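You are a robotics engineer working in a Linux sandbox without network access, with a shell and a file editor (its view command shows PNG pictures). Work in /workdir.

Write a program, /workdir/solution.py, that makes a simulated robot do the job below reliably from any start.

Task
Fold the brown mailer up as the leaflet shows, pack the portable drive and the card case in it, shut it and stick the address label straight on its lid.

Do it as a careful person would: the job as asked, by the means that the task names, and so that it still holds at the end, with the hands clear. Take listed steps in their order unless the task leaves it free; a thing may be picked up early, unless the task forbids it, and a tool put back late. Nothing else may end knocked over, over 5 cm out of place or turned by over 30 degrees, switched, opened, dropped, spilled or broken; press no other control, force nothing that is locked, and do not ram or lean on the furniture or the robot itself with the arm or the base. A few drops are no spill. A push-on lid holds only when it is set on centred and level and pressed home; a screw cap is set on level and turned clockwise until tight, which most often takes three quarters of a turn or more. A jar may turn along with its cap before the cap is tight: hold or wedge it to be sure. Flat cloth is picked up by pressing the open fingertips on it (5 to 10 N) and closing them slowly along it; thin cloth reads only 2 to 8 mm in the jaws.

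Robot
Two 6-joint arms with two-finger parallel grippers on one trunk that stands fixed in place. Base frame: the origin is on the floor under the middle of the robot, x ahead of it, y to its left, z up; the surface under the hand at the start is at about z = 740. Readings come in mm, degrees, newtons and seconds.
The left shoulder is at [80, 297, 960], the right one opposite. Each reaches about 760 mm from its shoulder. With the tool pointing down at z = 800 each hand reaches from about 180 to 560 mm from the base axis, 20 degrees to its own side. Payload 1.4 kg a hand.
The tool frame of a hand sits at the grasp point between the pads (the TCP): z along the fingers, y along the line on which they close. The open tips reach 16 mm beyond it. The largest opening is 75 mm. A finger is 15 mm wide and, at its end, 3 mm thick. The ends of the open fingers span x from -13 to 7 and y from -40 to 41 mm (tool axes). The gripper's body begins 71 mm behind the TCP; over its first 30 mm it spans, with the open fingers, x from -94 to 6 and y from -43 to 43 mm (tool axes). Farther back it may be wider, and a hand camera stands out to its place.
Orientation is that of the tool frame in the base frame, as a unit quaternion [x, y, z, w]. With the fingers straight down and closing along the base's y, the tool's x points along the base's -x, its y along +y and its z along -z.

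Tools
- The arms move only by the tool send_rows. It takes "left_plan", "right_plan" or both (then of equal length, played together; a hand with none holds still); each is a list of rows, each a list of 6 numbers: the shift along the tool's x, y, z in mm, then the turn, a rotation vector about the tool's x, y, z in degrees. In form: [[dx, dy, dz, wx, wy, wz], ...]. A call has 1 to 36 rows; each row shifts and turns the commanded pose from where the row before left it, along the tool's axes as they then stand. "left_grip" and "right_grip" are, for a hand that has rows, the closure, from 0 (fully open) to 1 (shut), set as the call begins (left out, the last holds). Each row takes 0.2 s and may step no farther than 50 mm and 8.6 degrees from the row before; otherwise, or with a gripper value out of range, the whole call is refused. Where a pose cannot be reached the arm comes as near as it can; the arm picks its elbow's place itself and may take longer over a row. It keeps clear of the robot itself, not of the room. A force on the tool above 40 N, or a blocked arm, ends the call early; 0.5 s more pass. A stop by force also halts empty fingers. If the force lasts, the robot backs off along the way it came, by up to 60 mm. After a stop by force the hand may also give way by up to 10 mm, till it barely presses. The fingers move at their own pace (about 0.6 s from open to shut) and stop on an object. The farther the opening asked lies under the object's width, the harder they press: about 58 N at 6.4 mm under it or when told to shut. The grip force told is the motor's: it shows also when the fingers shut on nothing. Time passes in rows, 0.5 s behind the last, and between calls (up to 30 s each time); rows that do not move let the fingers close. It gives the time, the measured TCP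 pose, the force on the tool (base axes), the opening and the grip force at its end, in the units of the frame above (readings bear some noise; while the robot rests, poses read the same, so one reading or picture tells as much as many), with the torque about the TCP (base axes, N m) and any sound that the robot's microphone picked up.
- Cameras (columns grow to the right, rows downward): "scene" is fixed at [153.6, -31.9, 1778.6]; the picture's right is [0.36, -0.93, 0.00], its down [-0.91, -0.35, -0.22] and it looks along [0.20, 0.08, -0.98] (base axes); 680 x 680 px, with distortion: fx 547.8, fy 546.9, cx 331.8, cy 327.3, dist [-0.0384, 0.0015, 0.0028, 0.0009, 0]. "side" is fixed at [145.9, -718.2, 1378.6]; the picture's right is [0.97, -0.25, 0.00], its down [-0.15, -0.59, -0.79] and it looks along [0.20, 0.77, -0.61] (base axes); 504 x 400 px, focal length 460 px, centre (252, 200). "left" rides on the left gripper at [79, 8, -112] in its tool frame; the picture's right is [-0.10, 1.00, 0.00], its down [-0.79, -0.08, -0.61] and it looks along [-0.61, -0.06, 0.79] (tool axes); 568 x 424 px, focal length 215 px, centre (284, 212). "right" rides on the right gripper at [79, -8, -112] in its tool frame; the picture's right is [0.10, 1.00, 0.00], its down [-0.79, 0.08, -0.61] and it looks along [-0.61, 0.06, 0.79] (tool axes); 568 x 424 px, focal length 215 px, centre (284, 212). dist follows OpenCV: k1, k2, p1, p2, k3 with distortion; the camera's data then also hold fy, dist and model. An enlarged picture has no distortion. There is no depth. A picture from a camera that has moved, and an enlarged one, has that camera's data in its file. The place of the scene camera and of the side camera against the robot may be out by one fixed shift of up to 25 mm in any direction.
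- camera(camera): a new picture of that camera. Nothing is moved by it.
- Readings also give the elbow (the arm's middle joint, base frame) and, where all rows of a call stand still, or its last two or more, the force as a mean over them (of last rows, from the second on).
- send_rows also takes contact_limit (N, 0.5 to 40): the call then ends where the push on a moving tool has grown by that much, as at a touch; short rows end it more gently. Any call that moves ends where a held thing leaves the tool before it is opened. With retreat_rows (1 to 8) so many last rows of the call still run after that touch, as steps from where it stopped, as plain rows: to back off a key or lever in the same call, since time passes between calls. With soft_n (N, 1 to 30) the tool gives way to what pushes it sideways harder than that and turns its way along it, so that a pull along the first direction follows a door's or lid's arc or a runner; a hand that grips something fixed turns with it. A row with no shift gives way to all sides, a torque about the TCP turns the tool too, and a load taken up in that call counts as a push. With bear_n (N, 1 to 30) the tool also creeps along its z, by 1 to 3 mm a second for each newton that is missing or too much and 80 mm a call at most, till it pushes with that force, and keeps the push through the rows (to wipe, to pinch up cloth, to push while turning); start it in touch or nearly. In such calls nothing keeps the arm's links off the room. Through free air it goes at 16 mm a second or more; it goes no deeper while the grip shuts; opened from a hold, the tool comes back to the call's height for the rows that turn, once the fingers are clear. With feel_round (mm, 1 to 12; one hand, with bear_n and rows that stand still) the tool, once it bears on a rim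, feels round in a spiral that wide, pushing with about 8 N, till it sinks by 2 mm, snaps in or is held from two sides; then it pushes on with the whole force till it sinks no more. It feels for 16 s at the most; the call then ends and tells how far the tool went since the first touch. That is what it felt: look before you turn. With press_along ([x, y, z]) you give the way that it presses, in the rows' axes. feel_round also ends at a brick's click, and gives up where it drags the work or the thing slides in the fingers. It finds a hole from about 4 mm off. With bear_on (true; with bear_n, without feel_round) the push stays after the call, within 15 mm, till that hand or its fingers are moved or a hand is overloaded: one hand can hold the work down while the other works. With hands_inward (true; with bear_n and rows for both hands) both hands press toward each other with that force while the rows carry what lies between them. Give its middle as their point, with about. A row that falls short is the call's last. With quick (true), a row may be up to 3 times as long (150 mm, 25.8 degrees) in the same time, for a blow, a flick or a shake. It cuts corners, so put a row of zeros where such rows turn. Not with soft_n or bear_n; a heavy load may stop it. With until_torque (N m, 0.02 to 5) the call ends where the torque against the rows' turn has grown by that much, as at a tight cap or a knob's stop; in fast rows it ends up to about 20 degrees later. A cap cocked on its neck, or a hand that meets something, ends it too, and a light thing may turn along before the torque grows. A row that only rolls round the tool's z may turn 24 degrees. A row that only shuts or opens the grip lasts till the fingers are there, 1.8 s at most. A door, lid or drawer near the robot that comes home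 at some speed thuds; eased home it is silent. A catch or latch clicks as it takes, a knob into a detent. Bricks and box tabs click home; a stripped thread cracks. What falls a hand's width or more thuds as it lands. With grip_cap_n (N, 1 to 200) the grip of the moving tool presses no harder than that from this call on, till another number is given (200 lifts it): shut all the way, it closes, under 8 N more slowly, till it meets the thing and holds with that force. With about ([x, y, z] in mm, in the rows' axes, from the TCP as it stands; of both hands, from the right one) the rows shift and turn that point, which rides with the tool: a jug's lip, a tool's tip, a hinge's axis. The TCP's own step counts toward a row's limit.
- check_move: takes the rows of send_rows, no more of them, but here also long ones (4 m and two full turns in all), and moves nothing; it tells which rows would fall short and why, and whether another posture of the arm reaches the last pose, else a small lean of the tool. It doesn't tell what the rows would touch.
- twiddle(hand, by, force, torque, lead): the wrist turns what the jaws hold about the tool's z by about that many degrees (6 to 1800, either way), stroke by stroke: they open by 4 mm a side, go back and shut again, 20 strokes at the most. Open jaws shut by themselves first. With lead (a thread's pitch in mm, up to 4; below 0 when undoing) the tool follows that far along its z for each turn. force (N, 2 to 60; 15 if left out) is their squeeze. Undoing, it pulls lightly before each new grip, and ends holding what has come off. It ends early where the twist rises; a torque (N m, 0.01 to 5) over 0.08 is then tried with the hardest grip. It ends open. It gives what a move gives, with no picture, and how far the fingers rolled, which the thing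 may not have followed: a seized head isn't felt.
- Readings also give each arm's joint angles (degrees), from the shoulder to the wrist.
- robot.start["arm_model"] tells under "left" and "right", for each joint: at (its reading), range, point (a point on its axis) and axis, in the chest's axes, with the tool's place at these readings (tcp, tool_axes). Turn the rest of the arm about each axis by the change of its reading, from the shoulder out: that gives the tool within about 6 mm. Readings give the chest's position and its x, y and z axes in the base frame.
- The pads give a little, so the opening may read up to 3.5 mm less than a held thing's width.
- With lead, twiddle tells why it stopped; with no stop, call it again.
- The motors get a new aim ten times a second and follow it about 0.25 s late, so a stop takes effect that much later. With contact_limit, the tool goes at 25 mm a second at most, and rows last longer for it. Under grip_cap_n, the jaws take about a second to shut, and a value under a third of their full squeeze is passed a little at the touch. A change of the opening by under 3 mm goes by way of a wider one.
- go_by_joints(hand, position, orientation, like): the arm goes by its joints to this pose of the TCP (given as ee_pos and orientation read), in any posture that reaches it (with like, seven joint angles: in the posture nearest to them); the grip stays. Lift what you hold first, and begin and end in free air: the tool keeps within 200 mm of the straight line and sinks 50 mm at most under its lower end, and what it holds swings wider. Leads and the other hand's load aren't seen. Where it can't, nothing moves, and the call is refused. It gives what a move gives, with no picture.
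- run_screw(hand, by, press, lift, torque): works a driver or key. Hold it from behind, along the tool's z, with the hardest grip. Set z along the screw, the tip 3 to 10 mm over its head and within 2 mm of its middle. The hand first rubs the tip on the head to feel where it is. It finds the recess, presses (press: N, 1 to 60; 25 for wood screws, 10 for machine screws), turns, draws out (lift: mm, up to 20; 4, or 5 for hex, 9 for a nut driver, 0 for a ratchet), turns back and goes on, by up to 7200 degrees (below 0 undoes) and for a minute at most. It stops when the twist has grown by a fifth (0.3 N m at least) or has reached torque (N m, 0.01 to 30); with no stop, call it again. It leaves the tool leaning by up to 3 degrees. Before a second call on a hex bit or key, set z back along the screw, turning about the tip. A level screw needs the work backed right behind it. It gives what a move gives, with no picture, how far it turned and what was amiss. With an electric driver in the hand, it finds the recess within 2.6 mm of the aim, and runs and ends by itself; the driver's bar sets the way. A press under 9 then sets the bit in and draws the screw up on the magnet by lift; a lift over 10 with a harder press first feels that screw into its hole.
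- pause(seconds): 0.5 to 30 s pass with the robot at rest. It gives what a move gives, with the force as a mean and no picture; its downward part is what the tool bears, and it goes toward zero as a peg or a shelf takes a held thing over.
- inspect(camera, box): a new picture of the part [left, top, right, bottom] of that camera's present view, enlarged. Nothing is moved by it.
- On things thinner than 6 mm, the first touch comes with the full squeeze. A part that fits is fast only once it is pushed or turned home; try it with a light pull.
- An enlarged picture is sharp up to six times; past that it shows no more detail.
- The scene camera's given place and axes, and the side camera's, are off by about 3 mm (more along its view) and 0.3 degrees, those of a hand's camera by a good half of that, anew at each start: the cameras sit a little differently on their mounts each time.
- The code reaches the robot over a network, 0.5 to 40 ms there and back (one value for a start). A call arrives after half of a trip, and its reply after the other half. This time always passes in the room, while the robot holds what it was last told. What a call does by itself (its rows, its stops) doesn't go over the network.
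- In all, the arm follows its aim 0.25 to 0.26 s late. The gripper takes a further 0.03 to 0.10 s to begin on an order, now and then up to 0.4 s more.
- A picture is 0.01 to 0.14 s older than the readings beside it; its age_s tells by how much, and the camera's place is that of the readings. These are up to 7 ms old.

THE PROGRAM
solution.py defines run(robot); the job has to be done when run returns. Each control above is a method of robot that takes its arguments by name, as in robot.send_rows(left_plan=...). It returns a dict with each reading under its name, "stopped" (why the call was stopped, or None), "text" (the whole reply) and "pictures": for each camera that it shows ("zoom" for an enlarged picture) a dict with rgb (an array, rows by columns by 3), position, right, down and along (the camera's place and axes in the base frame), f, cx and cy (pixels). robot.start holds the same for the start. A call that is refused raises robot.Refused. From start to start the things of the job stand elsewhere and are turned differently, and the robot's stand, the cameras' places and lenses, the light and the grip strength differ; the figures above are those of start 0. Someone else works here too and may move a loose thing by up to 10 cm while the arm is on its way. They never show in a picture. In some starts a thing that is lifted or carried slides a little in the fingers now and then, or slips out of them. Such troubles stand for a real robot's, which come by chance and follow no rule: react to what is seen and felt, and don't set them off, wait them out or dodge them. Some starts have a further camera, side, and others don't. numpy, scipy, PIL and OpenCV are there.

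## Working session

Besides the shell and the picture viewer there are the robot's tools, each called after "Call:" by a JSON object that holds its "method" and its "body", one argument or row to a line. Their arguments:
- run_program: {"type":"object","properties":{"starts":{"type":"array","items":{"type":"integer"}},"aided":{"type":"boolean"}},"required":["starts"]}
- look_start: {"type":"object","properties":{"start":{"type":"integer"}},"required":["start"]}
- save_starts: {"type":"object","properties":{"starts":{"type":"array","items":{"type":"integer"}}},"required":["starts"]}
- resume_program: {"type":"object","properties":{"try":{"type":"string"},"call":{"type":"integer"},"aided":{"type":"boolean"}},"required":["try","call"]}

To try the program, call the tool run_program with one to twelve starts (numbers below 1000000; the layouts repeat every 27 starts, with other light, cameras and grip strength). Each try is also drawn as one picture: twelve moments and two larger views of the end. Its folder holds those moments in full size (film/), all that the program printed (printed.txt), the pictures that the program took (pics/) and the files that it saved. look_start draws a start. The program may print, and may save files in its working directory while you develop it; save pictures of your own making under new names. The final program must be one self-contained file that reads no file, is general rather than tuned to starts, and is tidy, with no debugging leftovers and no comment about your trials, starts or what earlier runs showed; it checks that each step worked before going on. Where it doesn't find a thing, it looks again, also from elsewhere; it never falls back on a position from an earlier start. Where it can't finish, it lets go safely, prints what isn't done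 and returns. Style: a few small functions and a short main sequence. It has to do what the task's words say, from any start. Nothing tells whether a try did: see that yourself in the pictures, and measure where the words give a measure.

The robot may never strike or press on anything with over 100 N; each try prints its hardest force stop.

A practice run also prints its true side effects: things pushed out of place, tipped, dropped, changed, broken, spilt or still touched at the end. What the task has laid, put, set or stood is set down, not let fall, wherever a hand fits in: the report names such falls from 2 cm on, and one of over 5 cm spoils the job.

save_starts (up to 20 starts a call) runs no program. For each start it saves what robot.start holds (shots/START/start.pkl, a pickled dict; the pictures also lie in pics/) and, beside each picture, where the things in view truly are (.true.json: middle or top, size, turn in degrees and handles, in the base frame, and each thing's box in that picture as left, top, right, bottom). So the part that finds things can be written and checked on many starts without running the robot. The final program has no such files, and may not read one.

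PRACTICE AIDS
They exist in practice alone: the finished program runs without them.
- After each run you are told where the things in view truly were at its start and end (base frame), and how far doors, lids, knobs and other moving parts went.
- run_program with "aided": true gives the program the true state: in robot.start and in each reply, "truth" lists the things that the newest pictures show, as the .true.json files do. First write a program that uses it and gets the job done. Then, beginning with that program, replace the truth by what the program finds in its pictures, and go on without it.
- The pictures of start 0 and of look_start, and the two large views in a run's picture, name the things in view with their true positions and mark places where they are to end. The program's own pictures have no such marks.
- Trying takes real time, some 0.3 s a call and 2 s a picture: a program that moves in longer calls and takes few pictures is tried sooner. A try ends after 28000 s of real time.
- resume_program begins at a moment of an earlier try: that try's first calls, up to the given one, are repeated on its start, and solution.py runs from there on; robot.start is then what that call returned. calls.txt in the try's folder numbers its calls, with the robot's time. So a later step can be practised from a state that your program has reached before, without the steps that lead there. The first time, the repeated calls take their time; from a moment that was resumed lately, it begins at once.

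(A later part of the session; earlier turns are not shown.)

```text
truly, parts that move: brown mailer front wall turns from 90 (shut) to 0 (open) degrees: 0 at the start, 0 to 138.8 on the way, 84.1 at the end; brown mailer left inner wall turns from 90 (shut) to 0 (open) degrees: 0 at the start, -0.1 to 136.5 on the way, 94.1 at the end; brown mailer right front ear turns from 90 (shut) to 0 (open) degrees: -0 at the start, -8.1 to 134.7 on the way, 89.5 at the end; brown mailer right outer wall turns from 90 (shut) to 0 (open) degrees: 0 at the start, -1.4 to 90.6 on the way, 89.7 at the end; brown mailer left wall top turns from 90 (shut) to 0 (open) degrees: 0 at the start, -1 to 87.1 on the way, 85.2 at the end; brown mailer right wall top turns from 90 (shut) to 0 (open) degrees: 0 at the start, -0.2 to 81.5 on the way, 79 at the end; brown mailer right inner wall turns from 90 (shut) to 0 (open) degrees: 0 at the start, 0 to 125.3 on the way, 100.2 at the end; brown mailer left outer wall turns from 90 (shut) to 0 (open) degrees: 0 at the start, -0.1 to 90.4 on the way, 89.6 at the end
done: calls 986 t=1514 real 1627 cpu 63

start 195: the program ran to its end; ended at 1559 s after 1010 calls; force stops 0; side effects: none; picture: runs/092_start195/film.png
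truly, at the start (base frame, mm): brown mailer middle [291.0, -68.0, 741.0], turned -83.0 degrees; portable drive middle [287.0, 225.0, 749.0], turned 56.0 degrees; brown mailer inside top [295.0, -67.0, 743.0], turned -83.0 degrees; card case middle [484.0, 177.0, 748.0], turned -31.0 degrees; address label middle [428.0, -402.0, 815.0], turned -70.0 degrees; brown mailer left inner wall middle [267.0, 130.0, 741.0], turned to 0.0 degrees (shut 90.0, open 0.0); brown mailer left wall top middle [271.0, 96.0, 741.0], turned to 0.0 degrees (shut 90.0, open 0.0); brown mailer right outer wall middle [307.0, -197.0, 741.0], turned to 0.0 degrees (shut 90.0, open 0.0); brown mailer left outer wall middle [275.0, 61.0, 741.0], turned to 0.0 degrees (shut 90.0, open 0.0); brown mailer left back ear middle [367.0, 65.0, 741.0], turned to 0.0 degrees (shut 90.0, open 0.0); brown mailer right wall top middle [311.0, -232.0, 741.0], turned to 0.0 degrees (shut 90.0, open 0.0); brown mailer right back ear middle [397.0, -178.0, 741.0], turned to 0.0 degrees (shut 90.0, open 0.0); brown mailer back wall middle [384.0, -57.0, 741.0], turned to -0.0 degrees (shut 90.0, open 0.0); brown mailer right front ear middle [215.0, -201.0, 741.0], turned to -0.0 degrees (shut 90.0, open 0.0); brown mailer front wall middle [199.0, -79.0, 741.0], turned to 0.0 degrees (shut 90.0, open 0.0); brown mailer right inner wall middle [316.0, -266.0, 741.0], turned to 0.0 degrees (shut 90.0, open 0.0)
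truly, at the end (base frame, mm): brown mailer middle [493.0, -26.0, 741.0], turned -79.0 degrees; portable drive middle [502.0, -52.0, 752.0], turned 12.0 degrees; brown mailer inside top [497.0, -25.0, 743.0], turned -79.0 degrees; card case middle [490.0, 9.0, 751.0], turned 12.0 degrees; address label middle [502.0, -46.0, 804.0], turned -78.0 degrees; label feeder middle [464.0, -389.0, 777.0], turned -70.0 degrees; brown mailer right wall top middle [512.0, -119.0, 805.0], turned to 85.2 degrees (shut 90.0, open 0.0); brown mailer left wall top middle [474.0, 67.0, 805.0], turned to 88.3 degrees (shut 90.0, open 0.0); brown mailer right front ear middle [476.0, -127.0, 774.0], turned to 89.5 degrees (shut 90.0, open 0.0); brown mailer right outer wall middle [513.0, -123.0, 773.0], turned to 89.6 degrees (shut 90.0, open 0.0); brown mailer left outer wall middle [474.0, 71.0, 773.0], turned to 89.6 degrees (shut 90.0, open 0.0); brown mailer left back ear middle [507.0, 74.0, 771.0], turned to 89.6 degrees (shut 90.0, open 0.0); brown mailer right inner wall middle [511.0, -116.0, 774.0], turned to 94.1 degrees (shut 90.0, open 0.0); brown mailer left inner wall middle [475.0, 64.0, 774.0], turned to 91.0 degrees (shut 90.0, open 0.0); brown mailer right lid wing middle [510.0, -107.0, 779.0], turned to 100.3 degrees (shut 90.0, open 0.0); brown mailer left lid wing middle [477.0, 55.0, 779.0], turned to 100.3 degrees (shut 90.0, open 0.0)
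truly, parts that move: brown mailer left inner wall turns from 90 (shut) to 0 (open) degrees: 0 at the start, -0.1 to 124.8 on the way, 91 at the end; brown mailer left wall top turns from 90 (shut) to 0 (open) degrees: 0 at the start, -5 to 90.2 on the way, 88.3 at the end; brown mailer right outer wall turns from 90 (shut) to 0 (open) degrees: 0 at the start, -3.4 to 91.1 on the way, 89.6 at the end; brown mailer left outer wall turns from 90 (shut) to 0 (open) degrees: 0 at the start, -0.1 to 90.4 on the way, 89.6 at the end; brown mailer left back ear turns from 90 (shut) to 0 (open) degrees: 0 at the start, -14.2 to 132.6 on the way, 89.6 at the end; brown mailer right wall top turns from 90 (shut) to 0 (open) degrees: 0 at the start, -2.7 to 87.4 on the way, 85.2 at the end; brown mailer right back ear turns from 90 (shut) to 0 (open) degrees: 0 at the start, -14.2 to 139.4 on the way, 89.6 at the end; brown mailer back wall turns from 90 (shut) to 0 (open) degrees: -0 at the start, -0.3 to 98.1 on the way, 91.2 at the end
done: calls 1010 t=1558 real 1612 cpu 64

start 189: the program ran to its end; ended at 1700 s after 1117 calls; force stops 0; side effects: none; picture: runs/092_start189/film.png
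truly, at the start (base frame, mm): brown mailer middle [272.0, 53.0, 741.0], turned -111.0 degrees; portable drive middle [406.0, 312.0, 749.0], turned -96.0 degrees; brown mailer inside top [276.0, 51.0, 743.0], turned -111.0 degrees; card case middle [206.0, 290.0, 748.0], turned -143.0 degrees; address label middle [452.0, -295.0, 815.0], turned -113.0 degrees; brown mailer right outer wall middle [226.0, -69.0, 741.0], turned to 0.0 degrees (shut 90.0, open 0.0); brown mailer left inner wall middle [343.0, 239.0, 741.0], turned to 0.0 degrees (shut 90.0, open 0.0); brown mailer right back ear middle [314.0, -94.0, 741.0], turned to 0.0 degrees (shut 90.0, open 0.0); brown mailer right wall top middle [213.0, -101.0, 741.0], turned to 0.0 degrees (shut 90.0, open 0.0); brown mailer left wall top middle [331.0, 207.0, 741.0], turned to 0.0 degrees (shut 90.0, open 0.0); brown mailer right inner wall middle [201.0, -133.0, 741.0], turned to 0.0 degrees (shut 90.0, open 0.0); brown mailer back wall middle [359.0, 19.0, 741.0], turned to -0.0 degrees (shut 90.0, open 0.0); brown mailer left outer wall middle [319.0, 174.0, 741.0], turned to 0.0 degrees (shut 90.0, open 0.0); brown mailer right front ear middle [143.0, -29.0, 741.0], turned to -0.0 degrees (shut 90.0, open 0.0); brown mailer left front ear middle [230.0, 200.0, 741.0], turned to -0.0 degrees (shut 90.0, open 0.0); brown mailer front wall middle [186.0, 86.0, 741.0], turned to 0.0 degrees (shut 90.0, open 0.0)
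truly, at the end (base frame, mm): brown mailer middle [492.0, -24.0, 741.0], turned -79.0 degrees; portable drive middle [503.0, -48.0, 752.0], turned -167.0 degrees; brown mailer inside top [496.0, -23.0, 743.0], turned -79.0 degrees; card case middle [489.0, 10.0, 751.0], turned -168.0 degrees; address label middle [500.0, -43.0, 804.0], turned -80.0 degrees; label feeder middle [487.0, -310.0, 777.0], turned -113.0 degrees; brown mailer left wall top middle [473.0, 69.0, 805.0], turned to 77.9 degrees (shut 90.0, open 0.0); brown mailer right wall top middle [511.0, -117.0, 805.0], turned to 79.3 degrees (shut 90.0, open 0.0); brown mailer right front ear middle [474.0, -125.0, 775.0], turned to 89.5 degrees (shut 90.0, open 0.0); brown mailer left outer wall middle [473.0, 73.0, 773.0], turned to 89.7 degrees (shut 90.0, open 0.0); brown mailer right outer wall middle [511.0, -120.0, 773.0], turned to 89.7 degrees (shut 90.0, open 0.0); brown mailer left back ear middle [506.0, 76.0, 771.0], turned to 89.6 degrees (shut 90.0, open 0.0); brown mailer left inner wall middle [474.0, 66.0, 775.0], turned to 101.3 degrees (shut 90.0, open 0.0); brown mailer right inner wall middle [510.0, -114.0, 775.0], turned to 99.9 degrees (shut 90.0, open 0.0); brown mailer left lid wing middle [476.0, 57.0, 779.0], turned to 100.6 degrees (shut 90.0, open 0.0); brown mailer right lid wing middle [508.0, -105.0, 779.0], turned to 100.3 degrees (shut 90.0, open 0.0)
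truly, parts that move: brown mailer right outer wall turns from 90 (shut) to 0 (open) degrees: 0 at the start, -1.4 to 92.2 on the way, 89.7 at the end; brown mailer left inner wall turns from 90 (shut) to 0 (open) degrees: 0 at the start, -0.1 to 129.3 on the way, 101.3 at the end; brown mailer right back ear turns from 90 (shut) to 0 (open) degrees: 0 at the start, -11.2 to 138.1 on the way, 89.6 at the end; brown mailer right wall top turns from 90 (shut) to 0 (open) degrees: 0 at the start, -1.1 to 81.9 on the way, 79.3 at the end; brown mailer left wall top turns from 90 (shut) to 0 (open) degrees: 0 at the start, -2 to 80.3 on the way, 77.9 at the end; brown mailer right inner wall turns from 90 (shut) to 0 (open) degrees: 0 at the start, 0 to 121.9 on the way, 99.9 at the end; brown mailer back wall turns from 90 (shut) to 0 (open) degrees: -0 at the start, -0.3 to 100.4 on the way, 91.2 at the end; brown mailer left outer wall turns from 90 (shut) to 0 (open) degrees: 0 at the start, -0.1 to 90.4 on the way, 89.7 at the end
Backing off, as stopped in row 17 (left hand): the held thing left the tool; the commanded pose is now the measured one.
done: calls 1117 t=1699 real 1746 cpu 71

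start 207: the program ran to its end; ended at 1661 s after 1114 calls; force stops 0; side effects: none; picture: runs/092_start207/film.png
truly, at the start (base frame, mm): brown mailer middle [282.0, -119.0, 741.0], turned -95.0 degrees; portable drive middle [401.0, 221.0, 749.0], turned 125.0 degrees; brown mailer inside top [286.0, -120.0, 743.0], turned -95.0 degrees; card case middle [289.0, 329.0, 748.0], turned 128.0 degrees; address label middle [491.0, -303.0, 815.0], turned -124.0 degrees; brown mailer left inner wall middle [297.0, 79.0, 741.0], turned to 0.0 degrees (shut 90.0, open 0.0); brown mailer back wall middle [375.0, -127.0, 741.0], turned to -0.0 degrees (shut 90.0, open 0.0); brown mailer left wall top middle [295.0, 45.0, 741.0], turned to 0.0 degrees (shut 90.0, open 0.0); brown mailer left outer wall middle [292.0, 10.0, 741.0], turned to 0.0 degrees (shut 90.0, open 0.0); brown mailer front wall middle [189.0, -112.0, 741.0], turned to 0.0 degrees (shut 90.0, open 0.0); brown mailer right outer wall middle [271.0, -249.0, 741.0], turned to 0.0 degrees (shut 90.0, open 0.0); brown mailer right back ear middle [363.0, -249.0, 741.0], turned to 0.0 degrees (shut 90.0, open 0.0); brown mailer left back ear middle [383.0, -5.0, 741.0], turned to 0.0 degrees (shut 90.0, open 0.0); brown mailer left front ear middle [200.0, 10.0, 741.0], turned to -0.0 degrees (shut 90.0, open 0.0); brown mailer lid middle [466.0, -134.0, 741.0], turned to -0.0 degrees (shut 90.0, open 0.0); brown mailer right wall top middle [269.0, -284.0, 741.0], turned to 0.0 degrees (shut 90.0, open 0.0)
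truly, at the end (base frame, mm): brown mailer middle [488.0, -24.0, 741.0], turned -79.0 degrees; portable drive middle [499.0, -47.0, 752.0], turned -167.0 degrees; brown mailer inside top [492.0, -24.0, 743.0], turned -79.0 degrees; address label middle [495.0, -47.0, 804.0], turned -81.0 degrees; label feeder middle [523.0, -324.0, 777.0], turned -124.0 degrees; brown mailer right wall top middle [506.0, -118.0, 805.0], turned to 79.3 degrees (shut 90.0, open 0.0); brown mailer left wall top middle [469.0, 69.0, 805.0], turned to 83.6 degrees (shut 90.0, open 0.0); brown mailer right front ear middle [469.0, -125.0, 774.0], turned to 89.5 degrees (shut 90.0, open 0.0); brown mailer right outer wall middle [507.0, -121.0, 773.0], turned to 89.7 degrees (shut 90.0, open 0.0); brown mailer left outer wall middle [469.0, 72.0, 773.0], turned to 89.6 degrees (shut 90.0, open 0.0); brown mailer right inner wall middle [505.0, -114.0, 775.0], turned to 99.9 degrees (shut 90.0, open 0.0); brown mailer left back ear middle [502.0, 75.0, 771.0], turned to 89.6 degrees (shut 90.0, open 0.0); brown mailer left inner wall middle [470.0, 65.0, 774.0], turned to 95.7 degrees (shut 90.0, open 0.0); brown mailer right lid wing middle [504.0, -105.0, 779.0], turned to 100.9 degrees (shut 90.0, open 0.0); brown mailer left lid wing middle [472.0, 58.0, 779.0], turned to 98.2 degrees (shut 90.0, open 0.0); brown mailer left front ear middle [433.0, 62.0, 774.0], turned to 89.5 degrees (shut 90.0, open 0.0)
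truly, parts that move: brown mailer left inner wall turns from 90 (shut) to 0 (open) degrees: 0 at the start, -0.1 to 135.2 on the way, 95.7 at the end; brown mailer back wall turns from 90 (shut) to 0 (open) degrees: -0 at the start, -0.1 to 101 on the way, 91 at the end; brown mailer left wall top turns from 90 (shut) to 0 (open) degrees: 0 at the start, -1.2 to 85.7 on the way, 83.6 at the end; brown mailer left outer wall turns from 90 (shut) to 0 (open) degrees: 0 at the start, -0.1 to 90.4 on the way, 89.6 at the end; brown mailer front wall turns from 90 (shut) to 0 (open) degrees: 0 at the start, 0 to 142 on the way, 84 at the end; brown mailer right outer wall turns from 90 (shut) to 0 (open) degrees: 0 at the start, -1.9 to 90.5 on the way, 89.7 at the end; brown mailer right back ear turns from 90 (shut) to 0 (open) degrees: 0 at the start, -17.9 to 135.5 on the way, 89.6 at the end; brown mailer left back ear turns from 90 (shut) to 0 (open) degrees: 0 at the start, -13.3 to 132.5 on the way, 89.6 at the end
done: calls 1114 t=1660 real 1729 cpu 67

start 211: the program ran to its end; ended at 1579 s after 998 calls; force stops 0; side effects: none; picture: runs/092_start211/film.png
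truly, at the start (base frame, mm): brown mailer middle [321.0, -113.0, 741.0], turned -64.0 degrees; portable drive middle [279.0, 159.0, 749.0], turned 173.0 degrees; brown mailer inside top [325.0, -111.0, 743.0], turned -64.0 degrees; card case middle [492.0, 266.0, 748.0], turned 137.0 degrees; address label middle [415.0, -512.0, 815.0], turned -77.0 degrees; brown mailer right outer wall middle [378.0, -230.0, 741.0], turned to 0.0 degrees (shut 90.0, open 0.0); brown mailer right wall top middle [393.0, -261.0, 741.0], turned to 0.0 degrees (shut 90.0, open 0.0); brown mailer right front ear middle [292.0, -263.0, 741.0], turned to -0.0 degrees (shut 90.0, open 0.0); brown mailer left wall top middle [249.0, 36.0, 741.0], turned to 0.0 degrees (shut 90.0, open 0.0); brown mailer left outer wall middle [265.0, 4.0, 741.0], turned to 0.0 degrees (shut 90.0, open 0.0); brown mailer left inner wall middle [235.0, 67.0, 741.0], turned to 0.0 degrees (shut 90.0, open 0.0); brown mailer right back ear middle [457.0, -183.0, 741.0], turned to 0.0 degrees (shut 90.0, open 0.0); brown mailer front wall middle [237.0, -153.0, 741.0], turned to 0.0 degrees (shut 90.0, open 0.0); brown mailer right inner wall middle [408.0, -292.0, 741.0], turned to 0.0 degrees (shut 90.0, open 0.0); brown mailer left back ear middle [350.0, 37.0, 741.0], turned to 0.0 degrees (shut 90.0, open 0.0); brown mailer back wall middle [405.0, -72.0, 741.0], turned to -0.0 degrees (shut 90.0, open 0.0)
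truly, at the end (base frame, mm): brown mailer middle [493.0, -25.0, 741.0], turned -78.0 degrees; portable drive middle [506.0, -51.0, 752.0], turned -168.0 degrees; brown mailer inside top [497.0, -25.0, 743.0], turned -78.0 degrees; card case middle [492.0, 8.0, 751.0], turned -169.0 degrees; address label middle [497.0, -46.0, 804.0], turned -79.0 degrees; brown mailer left wall top middle [474.0, 68.0, 805.0], turned to 80.5 degrees (shut 90.0, open 0.0); brown mailer right wall top middle [512.0, -119.0, 805.0], turned to 78.2 degrees (shut 90.0, open 0.0); brown mailer right front ear middle [475.0, -126.0, 774.0], turned to 89.5 degrees (shut 90.0, open 0.0); brown mailer left outer wall middle [473.0, 71.0, 773.0], turned to 89.6 degrees (shut 90.0, open 0.0); brown mailer left back ear middle [506.0, 74.0, 771.0], turned to 89.6 degrees (shut 90.0, open 0.0); brown mailer right outer wall middle [512.0, -122.0, 773.0], turned to 89.7 degrees (shut 90.0, open 0.0); brown mailer left inner wall middle [474.0, 64.0, 775.0], turned to 98.8 degrees (shut 90.0, open 0.0); brown mailer right inner wall middle [511.0, -115.0, 775.0], turned to 101.0 degrees (shut 90.0, open 0.0); brown mailer left lid wing middle [476.0, 56.0, 779.0], turned to 100.6 degrees (shut 90.0, open 0.0); brown mailer right lid wing middle [509.0, -107.0, 779.0], turned to 100.1 degrees (shut 90.0, open 0.0); brown mailer left front ear middle [437.0, 60.0, 774.0], turned to 89.5 degrees (shut 90.0, open 0.0)
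truly, parts that move: brown mailer right outer wall turns from 90 (shut) to 0 (open) degrees: 0 at the start, -1.2 to 91.1 on the way, 89.7 at the end; brown mailer right wall top turns from 90 (shut) to 0 (open) degrees: 0 at the start, -0.4 to 80.3 on the way, 78.2 at the end; brown mailer right front ear turns from 90 (shut) to 0 (open) degrees: -0 at the start, -19.1 to 137.6 on the way, 89.5 at the end; brown mailer left wall top turns from 90 (shut) to 0 (open) degrees: 0 at the start, 0 to 82.8 on the way, 80.5 at the end; brown mailer left outer wall turns from 90 (shut) to 0 (open) degrees: 0 at the start, -0.1 to 90.4 on the way, 89.6 at the end; brown mailer left inner wall turns from 90 (shut) to 0 (open) degrees: 0 at the start, -0.1 to 136.1 on the way, 98.8 at the end; brown mailer right back ear turns from 90 (shut) to 0 (open) degrees: 0 at the start, -14.8 to 134.4 on the way, 89.6 at the end; brown mailer front wall turns from 90 (shut) to 0 (open) degrees: 0 at the start, 0 to 143.2 on the way, 83.8 at the end
done: calls 998 t=1578 real 1625 cpu 64

start 215: the program ran to its end; ended at 1676 s after 1047 calls; force stops 0; side effects: none; picture: runs/092_start215/film.png
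truly, at the start (base frame, mm): brown mailer middle [270.0, -78.0, 741.0], turned -103.0 degrees; portable drive middle [247.0, 194.0, 749.0], turned -140.0 degrees; brown mailer inside top [274.0, -79.0, 743.0], turned -103.0 degrees; card case middle [506.0, 100.0, 748.0], turned -31.0 degrees; address label middle [460.0, -423.0, 815.0], turned -70.0 degrees; brown mailer left outer wall middle [299.0, 48.0, 741.0], turned to 0.0 degrees (shut 90.0, open 0.0); brown mailer left wall top middle [307.0, 82.0, 741.0], turned to 0.0 degrees (shut 90.0, open 0.0); brown mailer left front ear middle [208.0, 62.0, 741.0], turned to -0.0 degrees (shut 90.0, open 0.0); brown mailer left inner wall middle [315.0, 116.0, 741.0], turned to 0.0 degrees (shut 90.0, open 0.0); brown mailer left back ear middle [387.0, 20.0, 741.0], turned to 0.0 degrees (shut 90.0, open 0.0); brown mailer front wall middle [180.0, -57.0, 741.0], turned to 0.0 degrees (shut 90.0, open 0.0); brown mailer right back ear middle [332.0, -218.0, 741.0], turned to 0.0 degrees (shut 90.0, open 0.0); brown mailer back wall middle [361.0, -99.0, 741.0], turned to -0.0 degrees (shut 90.0, open 0.0); brown mailer right wall top middle [233.0, -239.0, 741.0], turned to 0.0 degrees (shut 90.0, open 0.0); brown mailer right outer wall middle [241.0, -205.0, 741.0], turned to 0.0 degrees (shut 90.0, open 0.0); brown mailer right inner wall middle [225.0, -272.0, 741.0], turned to 0.0 degrees (shut 90.0, open 0.0)
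truly, at the end (base frame, mm): brown mailer middle [488.0, -32.0, 741.0], turned -79.0 degrees; portable drive middle [501.0, -55.0, 752.0], turned 11.0 degrees; brown mailer inside top [492.0, -31.0, 743.0], turned -79.0 degrees; card case middle [485.0, 1.0, 751.0], turned 11.0 degrees; address label middle [494.0, -51.0, 804.0], turned -80.0 degrees; brown mailer right wall top middle [506.0, -125.0, 805.0], turned to 82.0 degrees (shut 90.0, open 0.0); brown mailer left wall top middle [470.0, 62.0, 805.0], turned to 84.4 degrees (shut 90.0, open 0.0); brown mailer right front ear middle [470.0, -132.0, 774.0], turned to 89.5 degrees (shut 90.0, open 0.0); brown mailer right outer wall middle [507.0, -128.0, 773.0], turned to 89.6 degrees (shut 90.0, open 0.0); label feeder middle [496.0, -409.0, 777.0], turned -70.0 degrees; brown mailer right inner wall middle [506.0, -121.0, 774.0], turned to 97.3 degrees (shut 90.0, open 0.0); brown mailer left outer wall middle [469.0, 65.0, 773.0], turned to 89.6 degrees (shut 90.0, open 0.0); brown mailer right lid wing middle [504.0, -112.0, 779.0], turned to 101.4 degrees (shut 90.0, open 0.0); brown mailer left back ear middle [503.0, 68.0, 771.0], turned to 89.6 degrees (shut 90.0, open 0.0); brown mailer left inner wall middle [471.0, 58.0, 774.0], turned to 94.9 degrees (shut 90.0, open 0.0); brown mailer left lid wing middle [473.0, 50.0, 779.0], turned to 100.6 degrees (shut 90.0, open 0.0)
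truly, parts that move: brown mailer left outer wall turns from 90 (shut) to 0 (open) degrees: 0 at the start, -0.1 to 90.4 on the way, 89.6 at the end; brown mailer left wall top turns from 90 (shut) to 0 (open) degrees: 0 at the start, -2.8 to 86.1 on the way, 84.4 at the end; brown mailer left front ear turns from 90 (shut) to 0 (open) degrees: -0 at the start, -22.7 to 138.6 on the way, 89.5 at the end; brown mailer left inner wall turns from 90 (shut) to 0 (open) degrees: 0 at the start, -0.1 to 134.9 on the way, 94.9 at the end; brown mailer left back ear turns from 90 (shut) to 0 (open) degrees: 0 at the start, -12.8 to 135.7 on the way, 89.6 at the end; brown mailer front wall turns from 90 (shut) to 0 (open) degrees: 0 at the start, 0 to 144.5 on the way, 84.1 at the end; brown mailer right back ear turns from 90 (shut) to 0 (open) degrees: 0 at the start, -17.3 to 138.3 on the way, 89.6 at the end; brown mailer back wall turns from 90 (shut) to 0 (open) degrees: -0 at the start, -0.2 to 98.9 on the way, 91.2 at the end
done: calls 1047 t=1675 real 1747 cpu 68

start 214: the program ran to its end; ended at 1477 s after 915 calls; force stops 0; side effects: none; picture: runs/092_start214/film.png
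truly, at the start (base frame, mm): brown mailer middle [283.0, -102.0, 741.0], turned -69.0 degrees; portable drive middle [305.0, 259.0, 749.0], turned -114.0 degrees; brown mailer inside top [287.0, -100.0, 743.0], turned -69.0 degrees; card case middle [430.0, 191.0, 748.0], turned -58.0 degrees; address label middle [393.0, -465.0, 815.0], turned -115.0 degrees; brown mailer right outer wall middle [330.0, -223.0, 741.0], turned to 0.0 degrees (shut 90.0, open 0.0); brown mailer right wall top middle [342.0, -255.0, 741.0], turned to 0.0 degrees (shut 90.0, open 0.0); brown mailer left outer wall middle [236.0, 20.0, 741.0], turned to 0.0 degrees (shut 90.0, open 0.0); brown mailer left wall top middle [224.0, 52.0, 741.0], turned to 0.0 degrees (shut 90.0, open 0.0); brown mailer left back ear middle [325.0, 46.0, 741.0], turned to 0.0 degrees (shut 90.0, open 0.0); brown mailer left inner wall middle [211.0, 84.0, 741.0], turned to 0.0 degrees (shut 90.0, open 0.0); brown mailer right inner wall middle [354.0, -288.0, 741.0], turned to 0.0 degrees (shut 90.0, open 0.0); brown mailer right front ear middle [241.0, -249.0, 741.0], turned to -0.0 degrees (shut 90.0, open 0.0); brown mailer right back ear middle [412.0, -183.0, 741.0], turned to 0.0 degrees (shut 90.0, open 0.0); brown mailer left front ear middle [153.0, -20.0, 741.0], turned to -0.0 degrees (shut 90.0, open 0.0); brown mailer left lid wing middle [416.0, 68.0, 741.0], turned to 0.0 degrees (shut 90.0, open 0.0)
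truly, at the end (base frame, mm): brown mailer middle [493.0, -26.0, 741.0], turned -78.0 degrees; brown mailer inside top [497.0, -25.0, 743.0], turned -78.0 degrees; card case middle [489.0, 7.0, 751.0], turned 12.0 degrees; address label middle [498.0, -45.0, 804.0], turned -80.0 degrees; brown mailer right wall top middle [513.0, -119.0, 805.0], turned to 78.4 degrees (shut 90.0, open 0.0); brown mailer left wall top middle [474.0, 67.0, 805.0], turned to 81.6 degrees (shut 90.0, open 0.0); brown mailer right front ear middle [476.0, -127.0, 774.0], turned to 89.5 degrees (shut 90.0, open 0.0); brown mailer right outer wall middle [513.0, -123.0, 773.0], turned to 89.7 degrees (shut 90.0, open 0.0); brown mailer left outer wall middle [473.0, 70.0, 773.0], turned to 89.6 degrees (shut 90.0, open 0.0); brown mailer right inner wall middle [512.0, -116.0, 775.0], turned to 100.8 degrees (shut 90.0, open 0.0); brown mailer left inner wall middle [474.0, 63.0, 774.0], turned to 97.6 degrees (shut 90.0, open 0.0); brown mailer right lid wing middle [510.0, -107.0, 779.0], turned to 101.0 degrees (shut 90.0, open 0.0); brown mailer left lid wing middle [476.0, 55.0, 779.0], turned to 100.1 degrees (shut 90.0, open 0.0); brown mailer left front ear middle [437.0, 59.0, 774.0], turned to 89.5 degrees (shut 90.0, open 0.0); brown mailer right back ear middle [545.0, -112.0, 771.0], turned to 89.6 degrees (shut 90.0, open 0.0); leaflet middle [682.0, -138.0, 889.0], turned -90.0 degrees
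truly, parts that move: brown mailer right outer wall turns from 90 (shut) to 0 (open) degrees: 0 at the start, -0.3 to 90.9 on the way, 89.7 at the end; brown mailer right wall top turns from 90 (shut) to 0 (open) degrees: 0 at the start, -0.2 to 81.3 on the way, 78.4 at the end; brown mailer left outer wall turns from 90 (shut) to 0 (open) degrees: 0 at the start, -0.1 to 90.4 on the way, 89.6 at the end; brown mailer left wall top turns from 90 (shut) to 0 (open) degrees: 0 at the start, -3 to 83.5 on the way, 81.6 at the end; brown mailer left back ear turns from 90 (shut) to 0 (open) degrees: 0 at the start, -13.8 to 133.7 on the way, 89.6 at the end; brown mailer left inner wall turns from 90 (shut) to 0 (open) degrees: 0 at the start, -0.1 to 134.6 on the way, 97.6 at the end; brown mailer right inner wall turns from 90 (shut) to 0 (open) degrees: 0 at the start, 0 to 128 on the way, 100.8 at the end; brown mailer right front ear turns from 90 (shut) to 0 (open) degrees: -0 at the start, -21.3 to 137.5 on the way, 89.5 at the end
done: calls 915 t=1476 real 1528 cpu 60

start 194: the program ran to its end; ended at 1603 s after 1021 calls; force stops 1, the hardest at 40 N; side effects: none; picture: runs/092_start194/film.png
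truly, at the start (base frame, mm): brown mailer middle [281.0, -129.0, 741.0], turned -89.0 degrees; portable drive middle [320.0, 276.0, 749.0], turned -84.0 degrees; brown mailer inside top [285.0, -129.0, 743.0], turned -89.0 degrees; card case middle [411.0, 79.0, 748.0], turned 82.0 degrees; address label middle [379.0, -441.0, 815.0], turned -84.0 degrees; brown mailer left inner wall middle [278.0, 70.0, 741.0], turned to 0.0 degrees (shut 90.0, open 0.0); brown mailer left wall top middle [279.0, 36.0, 741.0], turned to 0.0 degrees (shut 90.0, open 0.0); brown mailer right back ear middle [374.0, -250.0, 741.0], turned to 0.0 degrees (shut 90.0, open 0.0); brown mailer left outer wall middle [279.0, 1.0, 741.0], turned to 0.0 degrees (shut 90.0, open 0.0); brown mailer right outer wall middle [283.0, -259.0, 741.0], turned to 0.0 degrees (shut 90.0, open 0.0); brown mailer back wall middle [374.0, -128.0, 741.0], turned to -0.0 degrees (shut 90.0, open 0.0); brown mailer right wall top middle [283.0, -294.0, 741.0], turned to 0.0 degrees (shut 90.0, open 0.0); brown mailer left front ear middle [187.0, -8.0, 741.0], turned to -0.0 degrees (shut 90.0, open 0.0); brown mailer left back ear middle [371.0, -5.0, 741.0], turned to 0.0 degrees (shut 90.0, open 0.0); brown mailer right inner wall middle [284.0, -328.0, 741.0], turned to 0.0 degrees (shut 90.0, open 0.0); brown mailer right lid wing middle [468.0, -237.0, 741.0], turned to 0.0 degrees (shut 90.0, open 0.0)
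truly, at the end (base frame, mm): brown mailer middle [494.0, -26.0, 741.0], turned -79.0 degrees; portable drive middle [506.0, -49.0, 752.0], turned 11.0 degrees; brown mailer inside top [498.0, -25.0, 743.0], turned -79.0 degrees; card case middle [488.0, 9.0, 751.0], turned -169.0 degrees; address label middle [498.0, -47.0, 804.0], turned -80.0 degrees; brown mailer right wall top middle [513.0, -119.0, 805.0], turned to 81.1 degrees (shut 90.0, open 0.0); brown mailer left wall top middle [475.0, 68.0, 805.0], turned to 86.3 degrees (shut 90.0, open 0.0); brown mailer right front ear middle [476.0, -126.0, 774.0], turned to 89.5 degrees (shut 90.0, open 0.0); brown mailer right outer wall middle [513.0, -122.0, 773.0], turned to 89.6 degrees (shut 90.0, open 0.0); brown mailer left outer wall middle [474.0, 71.0, 773.0], turned to 89.6 degrees (shut 90.0, open 0.0); brown mailer left back ear middle [508.0, 74.0, 771.0], turned to 89.6 degrees (shut 90.0, open 0.0); brown mailer right inner wall middle [512.0, -115.0, 775.0], turned to 98.2 degrees (shut 90.0, open 0.0); brown mailer left inner wall middle [476.0, 64.0, 774.0], turned to 93.0 degrees (shut 90.0, open 0.0); brown mailer right lid wing middle [510.0, -107.0, 779.0], turned to 100.7 degrees (shut 90.0, open 0.0); brown mailer left lid wing middle [478.0, 55.0, 779.0], turned to 100.2 degrees (shut 90.0, open 0.0); brown mailer left front ear middle [439.0, 60.0, 774.0], turned to 89.5 degrees (shut 90.0, open 0.0)
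truly, parts that move: brown mailer left inner wall turns from 90 (shut) to 0 (open) degrees: 0 at the start, -0.1 to 135.9 on the way, 93 at the end; brown mailer left wall top turns from 90 (shut) to 0 (open) degrees: 0 at the start, -4.1 to 88.2 on the way, 86.3 at the end; brown mailer right back ear turns from 90 (shut) to 0 (open) degrees: 0 at the start, -12.8 to 133.9 on the way, 89.6 at the end; brown mailer left outer wall turns from 90 (shut) to 0 (open) degrees: 0 at the start, -0.1 to 90.4 on the way, 89.6 at the end; brown mailer right outer wall turns from 90 (shut) to 0 (open) degrees: 0 at the start, -1.5 to 90.6 on the way, 89.6 at the end; brown mailer back wall turns from 90 (shut) to 0 (open) degrees: -0 at the start, -0.1 to 98.2 on the way, 91.2 at the end; brown mailer right wall top turns from 90 (shut) to 0 (open) degrees: 0 at the start, -4.8 to 83.6 on the way, 81.1 at the end; brown mailer left front ear turns from 90 (shut) to 0 (open) degrees: -0 at the start, -16.9 to 136.9 on the way, 89.5 at the end
Backing off, as stopped in row 18 (left hand): the force on the tool passed its limit at 40 N (the readings are from after the stop); the commanded pose is now the measured one.
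done: calls 1021 t=1603 real 1665 cpu 66

start 205: the program ran to its end; ended at 1560 s after 1011 calls; force stops 0; side effects: none; picture: runs/092_start205/film.png
truly, at the start (base frame, mm): brown mailer middle [317.0, 56.0, 741.0], turned -92.0 degrees; portable drive middle [606.0, 262.0, 749.0], turned -62.0 degrees; brown mailer inside top [321.0, 56.0, 743.0], turned -92.0 degrees; card case middle [496.0, 349.0, 748.0], turned -157.0 degrees; address label middle [505.0, -278.0, 815.0], turned -106.0 degrees; brown mailer right front ear middle [222.0, -64.0, 741.0], turned to -0.0 degrees (shut 90.0, open 0.0); brown mailer right outer wall middle [314.0, -74.0, 741.0], turned to 0.0 degrees (shut 90.0, open 0.0); brown mailer right wall top middle [313.0, -109.0, 741.0], turned to 0.0 degrees (shut 90.0, open 0.0); brown mailer right inner wall middle [312.0, -143.0, 741.0], turned to 0.0 degrees (shut 90.0, open 0.0); brown mailer front wall middle [224.0, 59.0, 741.0], turned to 0.0 degrees (shut 90.0, open 0.0); brown mailer right back ear middle [405.0, -69.0, 741.0], turned to 0.0 degrees (shut 90.0, open 0.0); brown mailer left wall top middle [321.0, 221.0, 741.0], turned to 0.0 degrees (shut 90.0, open 0.0); brown mailer left inner wall middle [322.0, 255.0, 741.0], turned to 0.0 degrees (shut 90.0, open 0.0); brown mailer left outer wall middle [321.0, 186.0, 741.0], turned to 0.0 degrees (shut 90.0, open 0.0); brown mailer back wall middle [410.0, 54.0, 741.0], turned to -0.0 degrees (shut 90.0, open 0.0); brown mailer left back ear middle [412.0, 176.0, 741.0], turned to 0.0 degrees (shut 90.0, open 0.0)
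truly, at the end (base frame, mm): brown mailer middle [493.0, -17.0, 741.0], turned -79.0 degrees; portable drive middle [509.0, -40.0, 752.0], turned 12.0 degrees; brown mailer inside top [497.0, -17.0, 743.0], turned -79.0 degrees; card case middle [493.0, 20.0, 751.0], turned -169.0 degrees; address label middle [498.0, -38.0, 804.0], turned -79.0 degrees; label feeder middle [542.0, -289.0, 777.0], turned -106.0 degrees; brown mailer right wall top middle [512.0, -111.0, 805.0], turned to 85.2 degrees (shut 90.0, open 0.0); brown mailer left wall top middle [475.0, 76.0, 805.0], turned to 88.0 degrees (shut 90.0, open 0.0); brown mailer right front ear middle [476.0, -118.0, 774.0], turned to 89.5 degrees (shut 90.0, open 0.0); brown mailer right outer wall middle [513.0, -114.0, 773.0], turned to 89.6 degrees (shut 90.0, open 0.0); brown mailer left outer wall middle [474.0, 79.0, 773.0], turned to 89.6 degrees (shut 90.0, open 0.0); brown mailer left back ear middle [507.0, 82.0, 771.0], turned to 89.6 degrees (shut 90.0, open 0.0); brown mailer right inner wall middle [511.0, -107.0, 774.0], turned to 94.1 degrees (shut 90.0, open 0.0); brown mailer left inner wall middle [475.0, 72.0, 774.0], turned to 91.3 degrees (shut 90.0, open 0.0); brown mailer right lid wing middle [510.0, -98.0, 779.0], turned to 101.9 degrees (shut 90.0, open 0.0); brown mailer left lid wing middle [477.0, 63.0, 779.0], turned to 101.7 degrees (shut 90.0, open 0.0)
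truly, parts that move: brown mailer right front ear turns from 90 (shut) to 0 (open) degrees: -0 at the start, -19.4 to 136.3 on the way, 89.5 at the end; brown mailer right outer wall turns from 90 (shut) to 0 (open) degrees: 0 at the start, -3.2 to 91.1 on the way, 89.6 at the end; brown mailer right wall top turns from 90 (shut) to 0 (open) degrees: 0 at the start, -0.3 to 87.3 on the way, 85.2 at the end; brown mailer right inner wall turns from 90 (shut) to 0 (open) degrees: 0 at the start, 0 to 124 on the way, 94.1 at the end; brown mailer front wall turns from 90 (shut) to 0 (open) degrees: 0 at the start, 0 to 143.3 on the way, 84.4 at the end; brown mailer right back ear turns from 90 (shut) to 0 (open) degrees: 0 at the start, -11.9 to 137.3 on the way, 89.6 at the end; brown mailer left wall top turns from 90 (shut) to 0 (open) degrees: 0 at the start, -0.2 to 90.9 on the way, 88 at the end; brown mailer left inner wall turns from 90 (shut) to 0 (open) degrees: 0 at the start, 0 to 112.1 on the way, 91.3 at the end
done: calls 1011 t=1559 real 1633 cpu 63

start 191: the program ran to its end; ended at 1642 s after 1079 calls; force stops 0; side effects: none; picture: runs/092_start191/film.png
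truly, at the start (base frame, mm): brown mailer middle [403.0, 4.0, 741.0], turned -114.0 degrees; portable drive middle [400.0, 346.0, 749.0], turned -39.0 degrees; brown mailer inside top [407.0, 2.0, 743.0], turned -114.0 degrees; card case middle [639.0, 327.0, 748.0], turned -47.0 degrees; address label middle [447.0, -313.0, 815.0], turned -59.0 degrees; brown mailer left front ear middle [368.0, 153.0, 741.0], turned to -0.0 degrees (shut 90.0, open 0.0); brown mailer left inner wall middle [483.0, 186.0, 741.0], turned to 0.0 degrees (shut 90.0, open 0.0); brown mailer left wall top middle [469.0, 155.0, 741.0], turned to 0.0 degrees (shut 90.0, open 0.0); brown mailer right front ear middle [270.0, -71.0, 741.0], turned to -0.0 degrees (shut 90.0, open 0.0); brown mailer left outer wall middle [455.0, 123.0, 741.0], turned to 0.0 degrees (shut 90.0, open 0.0); brown mailer right outer wall middle [351.0, -115.0, 741.0], turned to 0.0 degrees (shut 90.0, open 0.0); brown mailer right wall top middle [337.0, -147.0, 741.0], turned to 0.0 degrees (shut 90.0, open 0.0); brown mailer front wall middle [318.0, 41.0, 741.0], turned to 0.0 degrees (shut 90.0, open 0.0); brown mailer right inner wall middle [323.0, -178.0, 741.0], turned to 0.0 degrees (shut 90.0, open 0.0); brown mailer right back ear middle [438.0, -145.0, 741.0], turned to 0.0 degrees (shut 90.0, open 0.0); brown mailer left back ear middle [536.0, 79.0, 741.0], turned to 0.0 degrees (shut 90.0, open 0.0)
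truly, at the end (base frame, mm): brown mailer middle [493.0, -24.0, 741.0], turned -79.0 degrees; portable drive middle [503.0, -48.0, 752.0], turned 13.0 degrees; brown mailer inside top [496.0, -24.0, 743.0], turned -79.0 degrees; card case middle [488.0, 11.0, 751.0], turned 7.0 degrees; address label middle [504.0, -44.0, 804.0], turned -79.0 degrees; label feeder middle [479.0, -293.0, 777.0], turned -59.0 degrees; brown mailer left wall top middle [474.0, 69.0, 805.0], turned to 80.9 degrees (shut 90.0, open 0.0); brown mailer right wall top middle [511.0, -118.0, 805.0], turned to 86.5 degrees (shut 90.0, open 0.0); brown mailer right front ear middle [475.0, -125.0, 774.0], turned to 89.5 degrees (shut 90.0, open 0.0); brown mailer right outer wall middle [512.0, -121.0, 773.0], turned to 89.6 degrees (shut 90.0, open 0.0); brown mailer left outer wall middle [473.0, 72.0, 773.0], turned to 89.6 degrees (shut 90.0, open 0.0); brown mailer left back ear middle [507.0, 75.0, 771.0], turned to 89.6 degrees (shut 90.0, open 0.0); brown mailer right inner wall middle [510.0, -114.0, 774.0], turned to 92.8 degrees (shut 90.0, open 0.0); brown mailer left inner wall middle [475.0, 65.0, 775.0], turned to 98.4 degrees (shut 90.0, open 0.0); brown mailer right lid wing middle [509.0, -105.0, 779.0], turned to 100.6 degrees (shut 90.0, open 0.0); brown mailer left lid wing middle [477.0, 56.0, 779.0], turned to 102.4 degrees (shut 90.0, open 0.0)
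truly, parts that move: brown mailer left front ear turns from 90 (shut) to 0 (open) degrees: -0 at the start, -23.9 to 138 on the way, 89.5 at the end; brown mailer left inner wall turns from 90 (shut) to 0 (open) degrees: 0 at the start, 0 to 111.1 on the way, 98.4 at the end; brown mailer left wall top turns from 90 (shut) to 0 (open) degrees: 0 at the start, -5.2 to 91.1 on the way, 80.9 at the end; brown mailer right front ear turns from 90 (shut) to 0 (open) degrees: -0 at the start, -23.9 to 136.6 on the way, 89.5 at the end; brown mailer left outer wall turns from 90 (shut) to 0 (open) degrees: 0 at the start, 0 to 90.4 on the way, 89.6 at the end; brown mailer right outer wall turns from 90 (shut) to 0 (open) degrees: 0 at the start, -1.6 to 91.1 on the way, 89.6 at the end; brown mailer right wall top turns from 90 (shut) to 0 (open) degrees: 0 at the start, -3.2 to 89.7 on the way, 86.5 at the end; brown mailer front wall turns from 90 (shut) to 0 (open) degrees: 0 at the start, 0 to 144.9 on the way, 84.3 at the end
done: calls 1079 t=1641 real 1742 cpu 68
```

```bash
cd /workdir; for d in runs/092_start*; do echo "-- $d"; grep -v "head pan" $d/log.txt | sed -E 's/ [a-zA-Z]+=[-0-9]+\(seen [-0-9]+\)//g' | grep -E "on wall|lugged|pack/bring|bend_flap/bring|crimp_wing/bring|tuck_lid/bring| gap |swung  |Backing|on lid" | cut -c1-110; done
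```

```text
-- runs/092_start189
>> Backing off, as stopped in row 17 (left hand): the held thing left the tool; the commanded pose is now the 
848 on wall l at -66 22 41 -90 -6 20 lag 1 -0 -1 F 1 0 0 w 2.6
850 lugged l at -67 22 42 -91 -5 20 lag 2 -2 -2 F -1 2 0 w 2.6
856 look pack/bring q0.94 box 370 -23 -4 err 0 1 0 
950 swung  box 370 -24 -4 err 0 1 0 wL=103 lid=3 
981 swung  box 371 -24 -4 err 1 1 0 wR=108 back=89 lid=3 
1044 gap -4.4 l at -38 -0 61 -0 -20 28 lag -11 15 -13 F 1 -0 8 w 0.2
1117 label on lid 0.75 [ 4.   3.3 -1. ] true ([500.0, -43.0, 804.0], -80.0)
-- runs/092_start191
809 on wall l at -65 22 42 -90 -5 20 lag 1 -0 0 F -1 -1 -0 w 2.6
810 lugged l at -65 24 42 -90 -5 20 lag -0 -2 0 F 2 1 6 w 2.6
816 look pack/bring q0.93 box 371 -22 -2 err -1 1 0 
909 swung  box 373 -23 -2 err -0 1 -0 wL=103 
941 swung  box 372 -23 -2 err -1 1 -0 wR=107 back=90 lid=3 
1006 gap -4.6 l at -39 1 60 -0 -20 28 lag -10 15 -12 F -2 1 10 w 0.0
1079 label on lid 0.76 [ 7.3  3.3 -1. ] true ([504.0, -44.0, 804.0], -79.0)
-- runs/092_start194
>> Backing off, as stopped in row 18 (left hand): the force on the tool passed its limit at 40 N (the readings
750 on wall l at -65 22 40 -90 -5 20 lag -0 0 2 F 0 -0 1 w 2.9
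753 lugged l at -65 22 40 -91 -7 20 lag -8 3 1 F 1 -2 4 w 2.9
759 look pack/bring q0.94 box 371 -24 -2 err -0 -2 0 
850 swung  box 372 -25 -2 err -0 -2 -0 wL=104 
881 swung  box 372 -25 -2 err 0 -1 -0 wR=105 back=89 
945 gap -3.2 l at -39 2 61 -0 -20 28 lag -10 13 -12 F -1 2 10 w 0.2
1021 label on lid 0.75 [ 0.  -2.1 -3. ] true ([498.0, -47.0, 804.0], -80.0)
-- runs/092_start195
739 on wall l at -65 21 41 -90 -5 20 lag 2 1 1 F 1 -0 1 w 3.0
741 lugged l at -64 20 41 -91 -6 20 lag -2 2 1 F -0 2 1 w 3.0
747 look pack/bring q0.93 box 372 -25 -1 err 0 0 -0 
839 swung  box 373 -27 -2 err 0 0 -1 wL=101 
870 swung  box 373 -27 -2 err 0 0 0 wR=108 back=90 
935 gap -4.5 l at -38 -2 61 -0 -20 28 lag -11 17 -13 F 1 -1 5 w 0.0
1010 label on lid 0.76 [4.5 2.  0. ] true ([502.0, -46.0, 804.0], -78.0)
-- runs/092_start196
744 on wall l at -65 21 42 -90 -5 20 lag 1 -0 -0 F -1 1 1 w 2.9
745 lugged l at -66 23 42 -91 -6 20 lag 1 -2 -0 F 2 -1 1 w 2.9
751 look pack/bring q0.95 box 372 -22 -1 err -1 -3 -0 
>> Backing off, as stopped in row 20 (left hand): the held thing left the tool; the commanded pose is now the 
837 on wall l at -66 21 41 -90 -5 20 lag 1 -0 -1 F -1 -1 0 w 3.0
838 lugged l at -66 23 42 -90 -6 20 lag 0 -2 -1 F 2 -2 0 w 3.0
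844 look bend_flap/bring q0.94 box 350 -21 -0 err -0 -3 -0 
883 swung  box 351 -22 -1 err -1 -3 0 wL=102 
914 swung  box 352 -22 -1 err -0 -3 0 wR=104 back=90 lid=3 
979 gap -3.6 l at -39 -1 62 1 -16 28 lag -8 16 -12 F 1 -0 5 w 0.1
1052 label on lid 0.77 [ 0.1  0.  -1. ] true ([498.0, -41.0, 804.0], -79.0)
-- runs/092_start205
743 on wall l at -64 21 41 -90 -5 20 lag -0 -0 -1 F -0 -2 -0 w 2.8
744 lugged l at -64 23 41 -90 -5 20 lag -0 -1 -1 F -1 1 -1 w 2.8
750 look pack/bring q0.92 box 373 -23 -2 err 1 0 -0 
841 swung  box 374 -23 -2 err 1 1 1 wL=104 lid=3 
872 swung  box 374 -24 -3 err 1 0 0 wR=107 back=90 lid=3 
937 gap -4.2 l at -38 1 61 0 -21 28 lag -11 14 -13 F -0 -1 6 w 0.0
1011 label on lid 0.77 [ 2.  2. -1.] true ([498.0, -38.0, 804.0], -79.0)
-- runs/092_start207
840 on wall l at -66 23 42 -90 -5 20 lag 0 -1 -0 F 1 0 -0 w 2.6
841 lugged l at -66 25 43 -90 -5 20 lag 0 -2 -0 F -1 2 -0 w 2.6
847 look pack/bring q0.93 box 368 -22 1 err -1 0 -0 
941 swung  box 368 -21 1 err -1 1 -0 wL=101 
973 swung  box 370 -24 -0 err -1 0 -0 wR=107 back=91 lid=6 
1038 gap -5.9 l at -41 0 59 -0 -20 28 lag -8 16 -13 F -1 1 10 w 0.0
1114 label on lid 0.77 [ 4.1 -4.  -2. ] true ([495.0, -47.0, 804.0], -81.0)
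-- runs/092_start211
729 on wall l at -66 22 43 -90 -6 20 lag 0 0 -1 F 1 -2 1 w 2.9
730 lugged l at -66 22 43 -90 -6 20 lag -1 -0 -0 F 1 -1 0 w 2.9
736 look pack/bring q0.93 box 372 -23 -2 err -0 -0 0 
828 swung  box 372 -24 -2 err -0 -1 0 wL=105 back=84 lid=3 
859 swung  box 372 -23 -2 err -0 -0 0 wR=106 back=89 lid=4 
924 gap -2.8 l at -39 0 62 -0 -20 28 lag -10 16 -13 F -0 0 10 w 0.0
998 label on lid 0.75 [ 0.  -1.9 -2. ] true ([497.0, -46.0, 804.0], -79.0)
-- runs/092_start212
718 on wall l at -66 21 42 -90 -6 20 lag 0 1 0 F 1 -2 3 w 2.6
720 lugged l at -65 20 42 -90 -6 20 lag -3 3 -1 F 2 -2 0 w 2.6
726 look pack/bring q0.90 box 372 -24 -3 err -0 -1 0 
816 swung  box 372 -26 -3 err 0 -2 0 wL=107 back=88 lid=3 
848 swung  box 372 -25 -3 err 0 -1 -0 wR=109 lid=4 
912 gap -4.7 l at -40 -1 60 -0 -20 28 lag -10 17 -13 F -0 1 9 w 0.2
986 label on lid 0.77 [3.4 0.6 0. ] true ([496.0, -42.0, 805.0], -79.0)
-- runs/092_start213
756 on wall l at -66 20 42 -91 -5 20 lag 0 2 0 F 1 0 1 w 2.8
758 lugged l at -65 19 42 -91 -6 21 lag -2 3 -0 F 2 -2 5 w 2.8
764 look bend_flap/bring q0.93 box 340 -26 -2 err -0 -1 -0 
804 swung  box 333 -19 3 err 1 -1 -0 wL=100 lid=-10 
834 swung  box 333 -19 3 err 1 -1 -0 wR=11 back=91 lid=13 
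863 swung  box 333 -19 2 err 1 -1 0 wR=104 
924 gap -2.2 l at -43 0 63 3 -8 28 lag -1 14 -11 F -0 1 9 w 0.0
996 label on lid 0.77 [-3.9 -1.4  0. ] true ([496.0, -47.0, 804.0], -79.0)
-- runs/092_start214
650 on wall l at -68 22 43 -90 -5 20 lag 2 0 -1 F -0 -1 1 w 3.0
652 lugged l at -67 21 43 -90 -6 20 lag -1 2 -1 F 2 -2 0 w 3.0
658 look pack/bring q0.93 box 368 -25 -0 err 0 0 -0 
748 swung  box 368 -25 -0 err -1 0 -0 wL=103 lid=3 
779 swung  box 368 -25 -0 err -1 0 -0 wR=104 back=90 lid=3 
843 gap -4.1 l at -40 -2 61 -0 -20 28 lag -9 18 -13 F 1 -0 7 w 0.0
915 label on lid 0.78 [ 0.6  1.3 -1. ] true ([498.0, -45.0, 804.0], -80.0)
-- runs/092_start215
765 on wall l at -66 20 42 -90 -6 20 lag 0 2 -2 F -1 1 1 w 2.7
767 lugged l at -66 19 43 -91 -6 20 lag -2 0 -0 F -1 1 -0 w 2.7
773 look pack/bring q0.92 box 369 -25 -3 err -0 1 -0 
866 swung  box 369 -26 -4 err -1 1 -1 wL=105 lid=4 
896 swung  box 370 -26 -4 err -0 1 0 wR=107 back=89 lid=2 
909 swung  box 370 -26 -4 err -0 1 -1 wR=115 
973 gap -3.1 l at -39 -0 62 -0 -20 28 lag -10 16 -13 F -2 3 12 w 0.0
1047 label on lid 0.76 [1.9 0.6 0. ] true ([494.0, -51.0, 804.0], -80.0)
```

```bash
cd /workdir && grep -v "head pan" runs/092_start194/log.txt | sed -E 's/ [a-zA-Z]+=[-0-9]+\(seen [-0-9]+\)//g' | grep -B7 -A8 "Backing" | cut -c1-200
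```

```text
353 look pin_floor/hold_down q0.96 box 412 -28 -3 err -1 -2 -0 front=85 back=83 
363 look turn_ears q0.96 box 412 -29 -3 err -1 -2 -0  
372 look pin_floor/hold_down q0.96 box 412 -29 -3 err -1 -2 -0 back=80 beL=81 
382 look turn_ears q0.98 box 412 -28 -3 err -1 -1 -0 feL=82 
411 look turn_ear/bring q0.97 box 403 12 -2 err -1 -2 -1  
420 look pin_floor/hold_down q0.96 box 403 12 -2 err -1 -2 -1 front=81 
  TXT 421 turn_ears/turn_ear stopped in row 18 (left hand): the force on the tool passed its limit at 40 N (the readings are from after the stop); the commanded pose is now the measured one
>> Backing off, as stopped in row 18 (left hand): the force on the tool passed its limit at 40 N (the readings are from after the stop); the commanded pose is now the measured one.
422 stuck  box 403 12 -2 err -2 -2 -1  
430 look turn_ears q0.96 box 406 14 -1 err -0 -2 -0  
439 look pin_floor/hold_down q0.95 box 406 13 -1 err -1 -2 -0  
449 look turn_ears q0.96 box 406 14 -1 err -1 -2 0 beR=80 
458 look pin_floor/hold_down q0.96 box 406 14 -1 err -1 -2 0  
468 look turn_ears q0.97 box 407 13 -1 err -0 -2 0 feR=82 
== 4 closing the side walls 468 t=744 real 757 cpu 35
477 look pin_floor/hold_down q0.95 box 407 14 -1 err -0 -1 0  
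```

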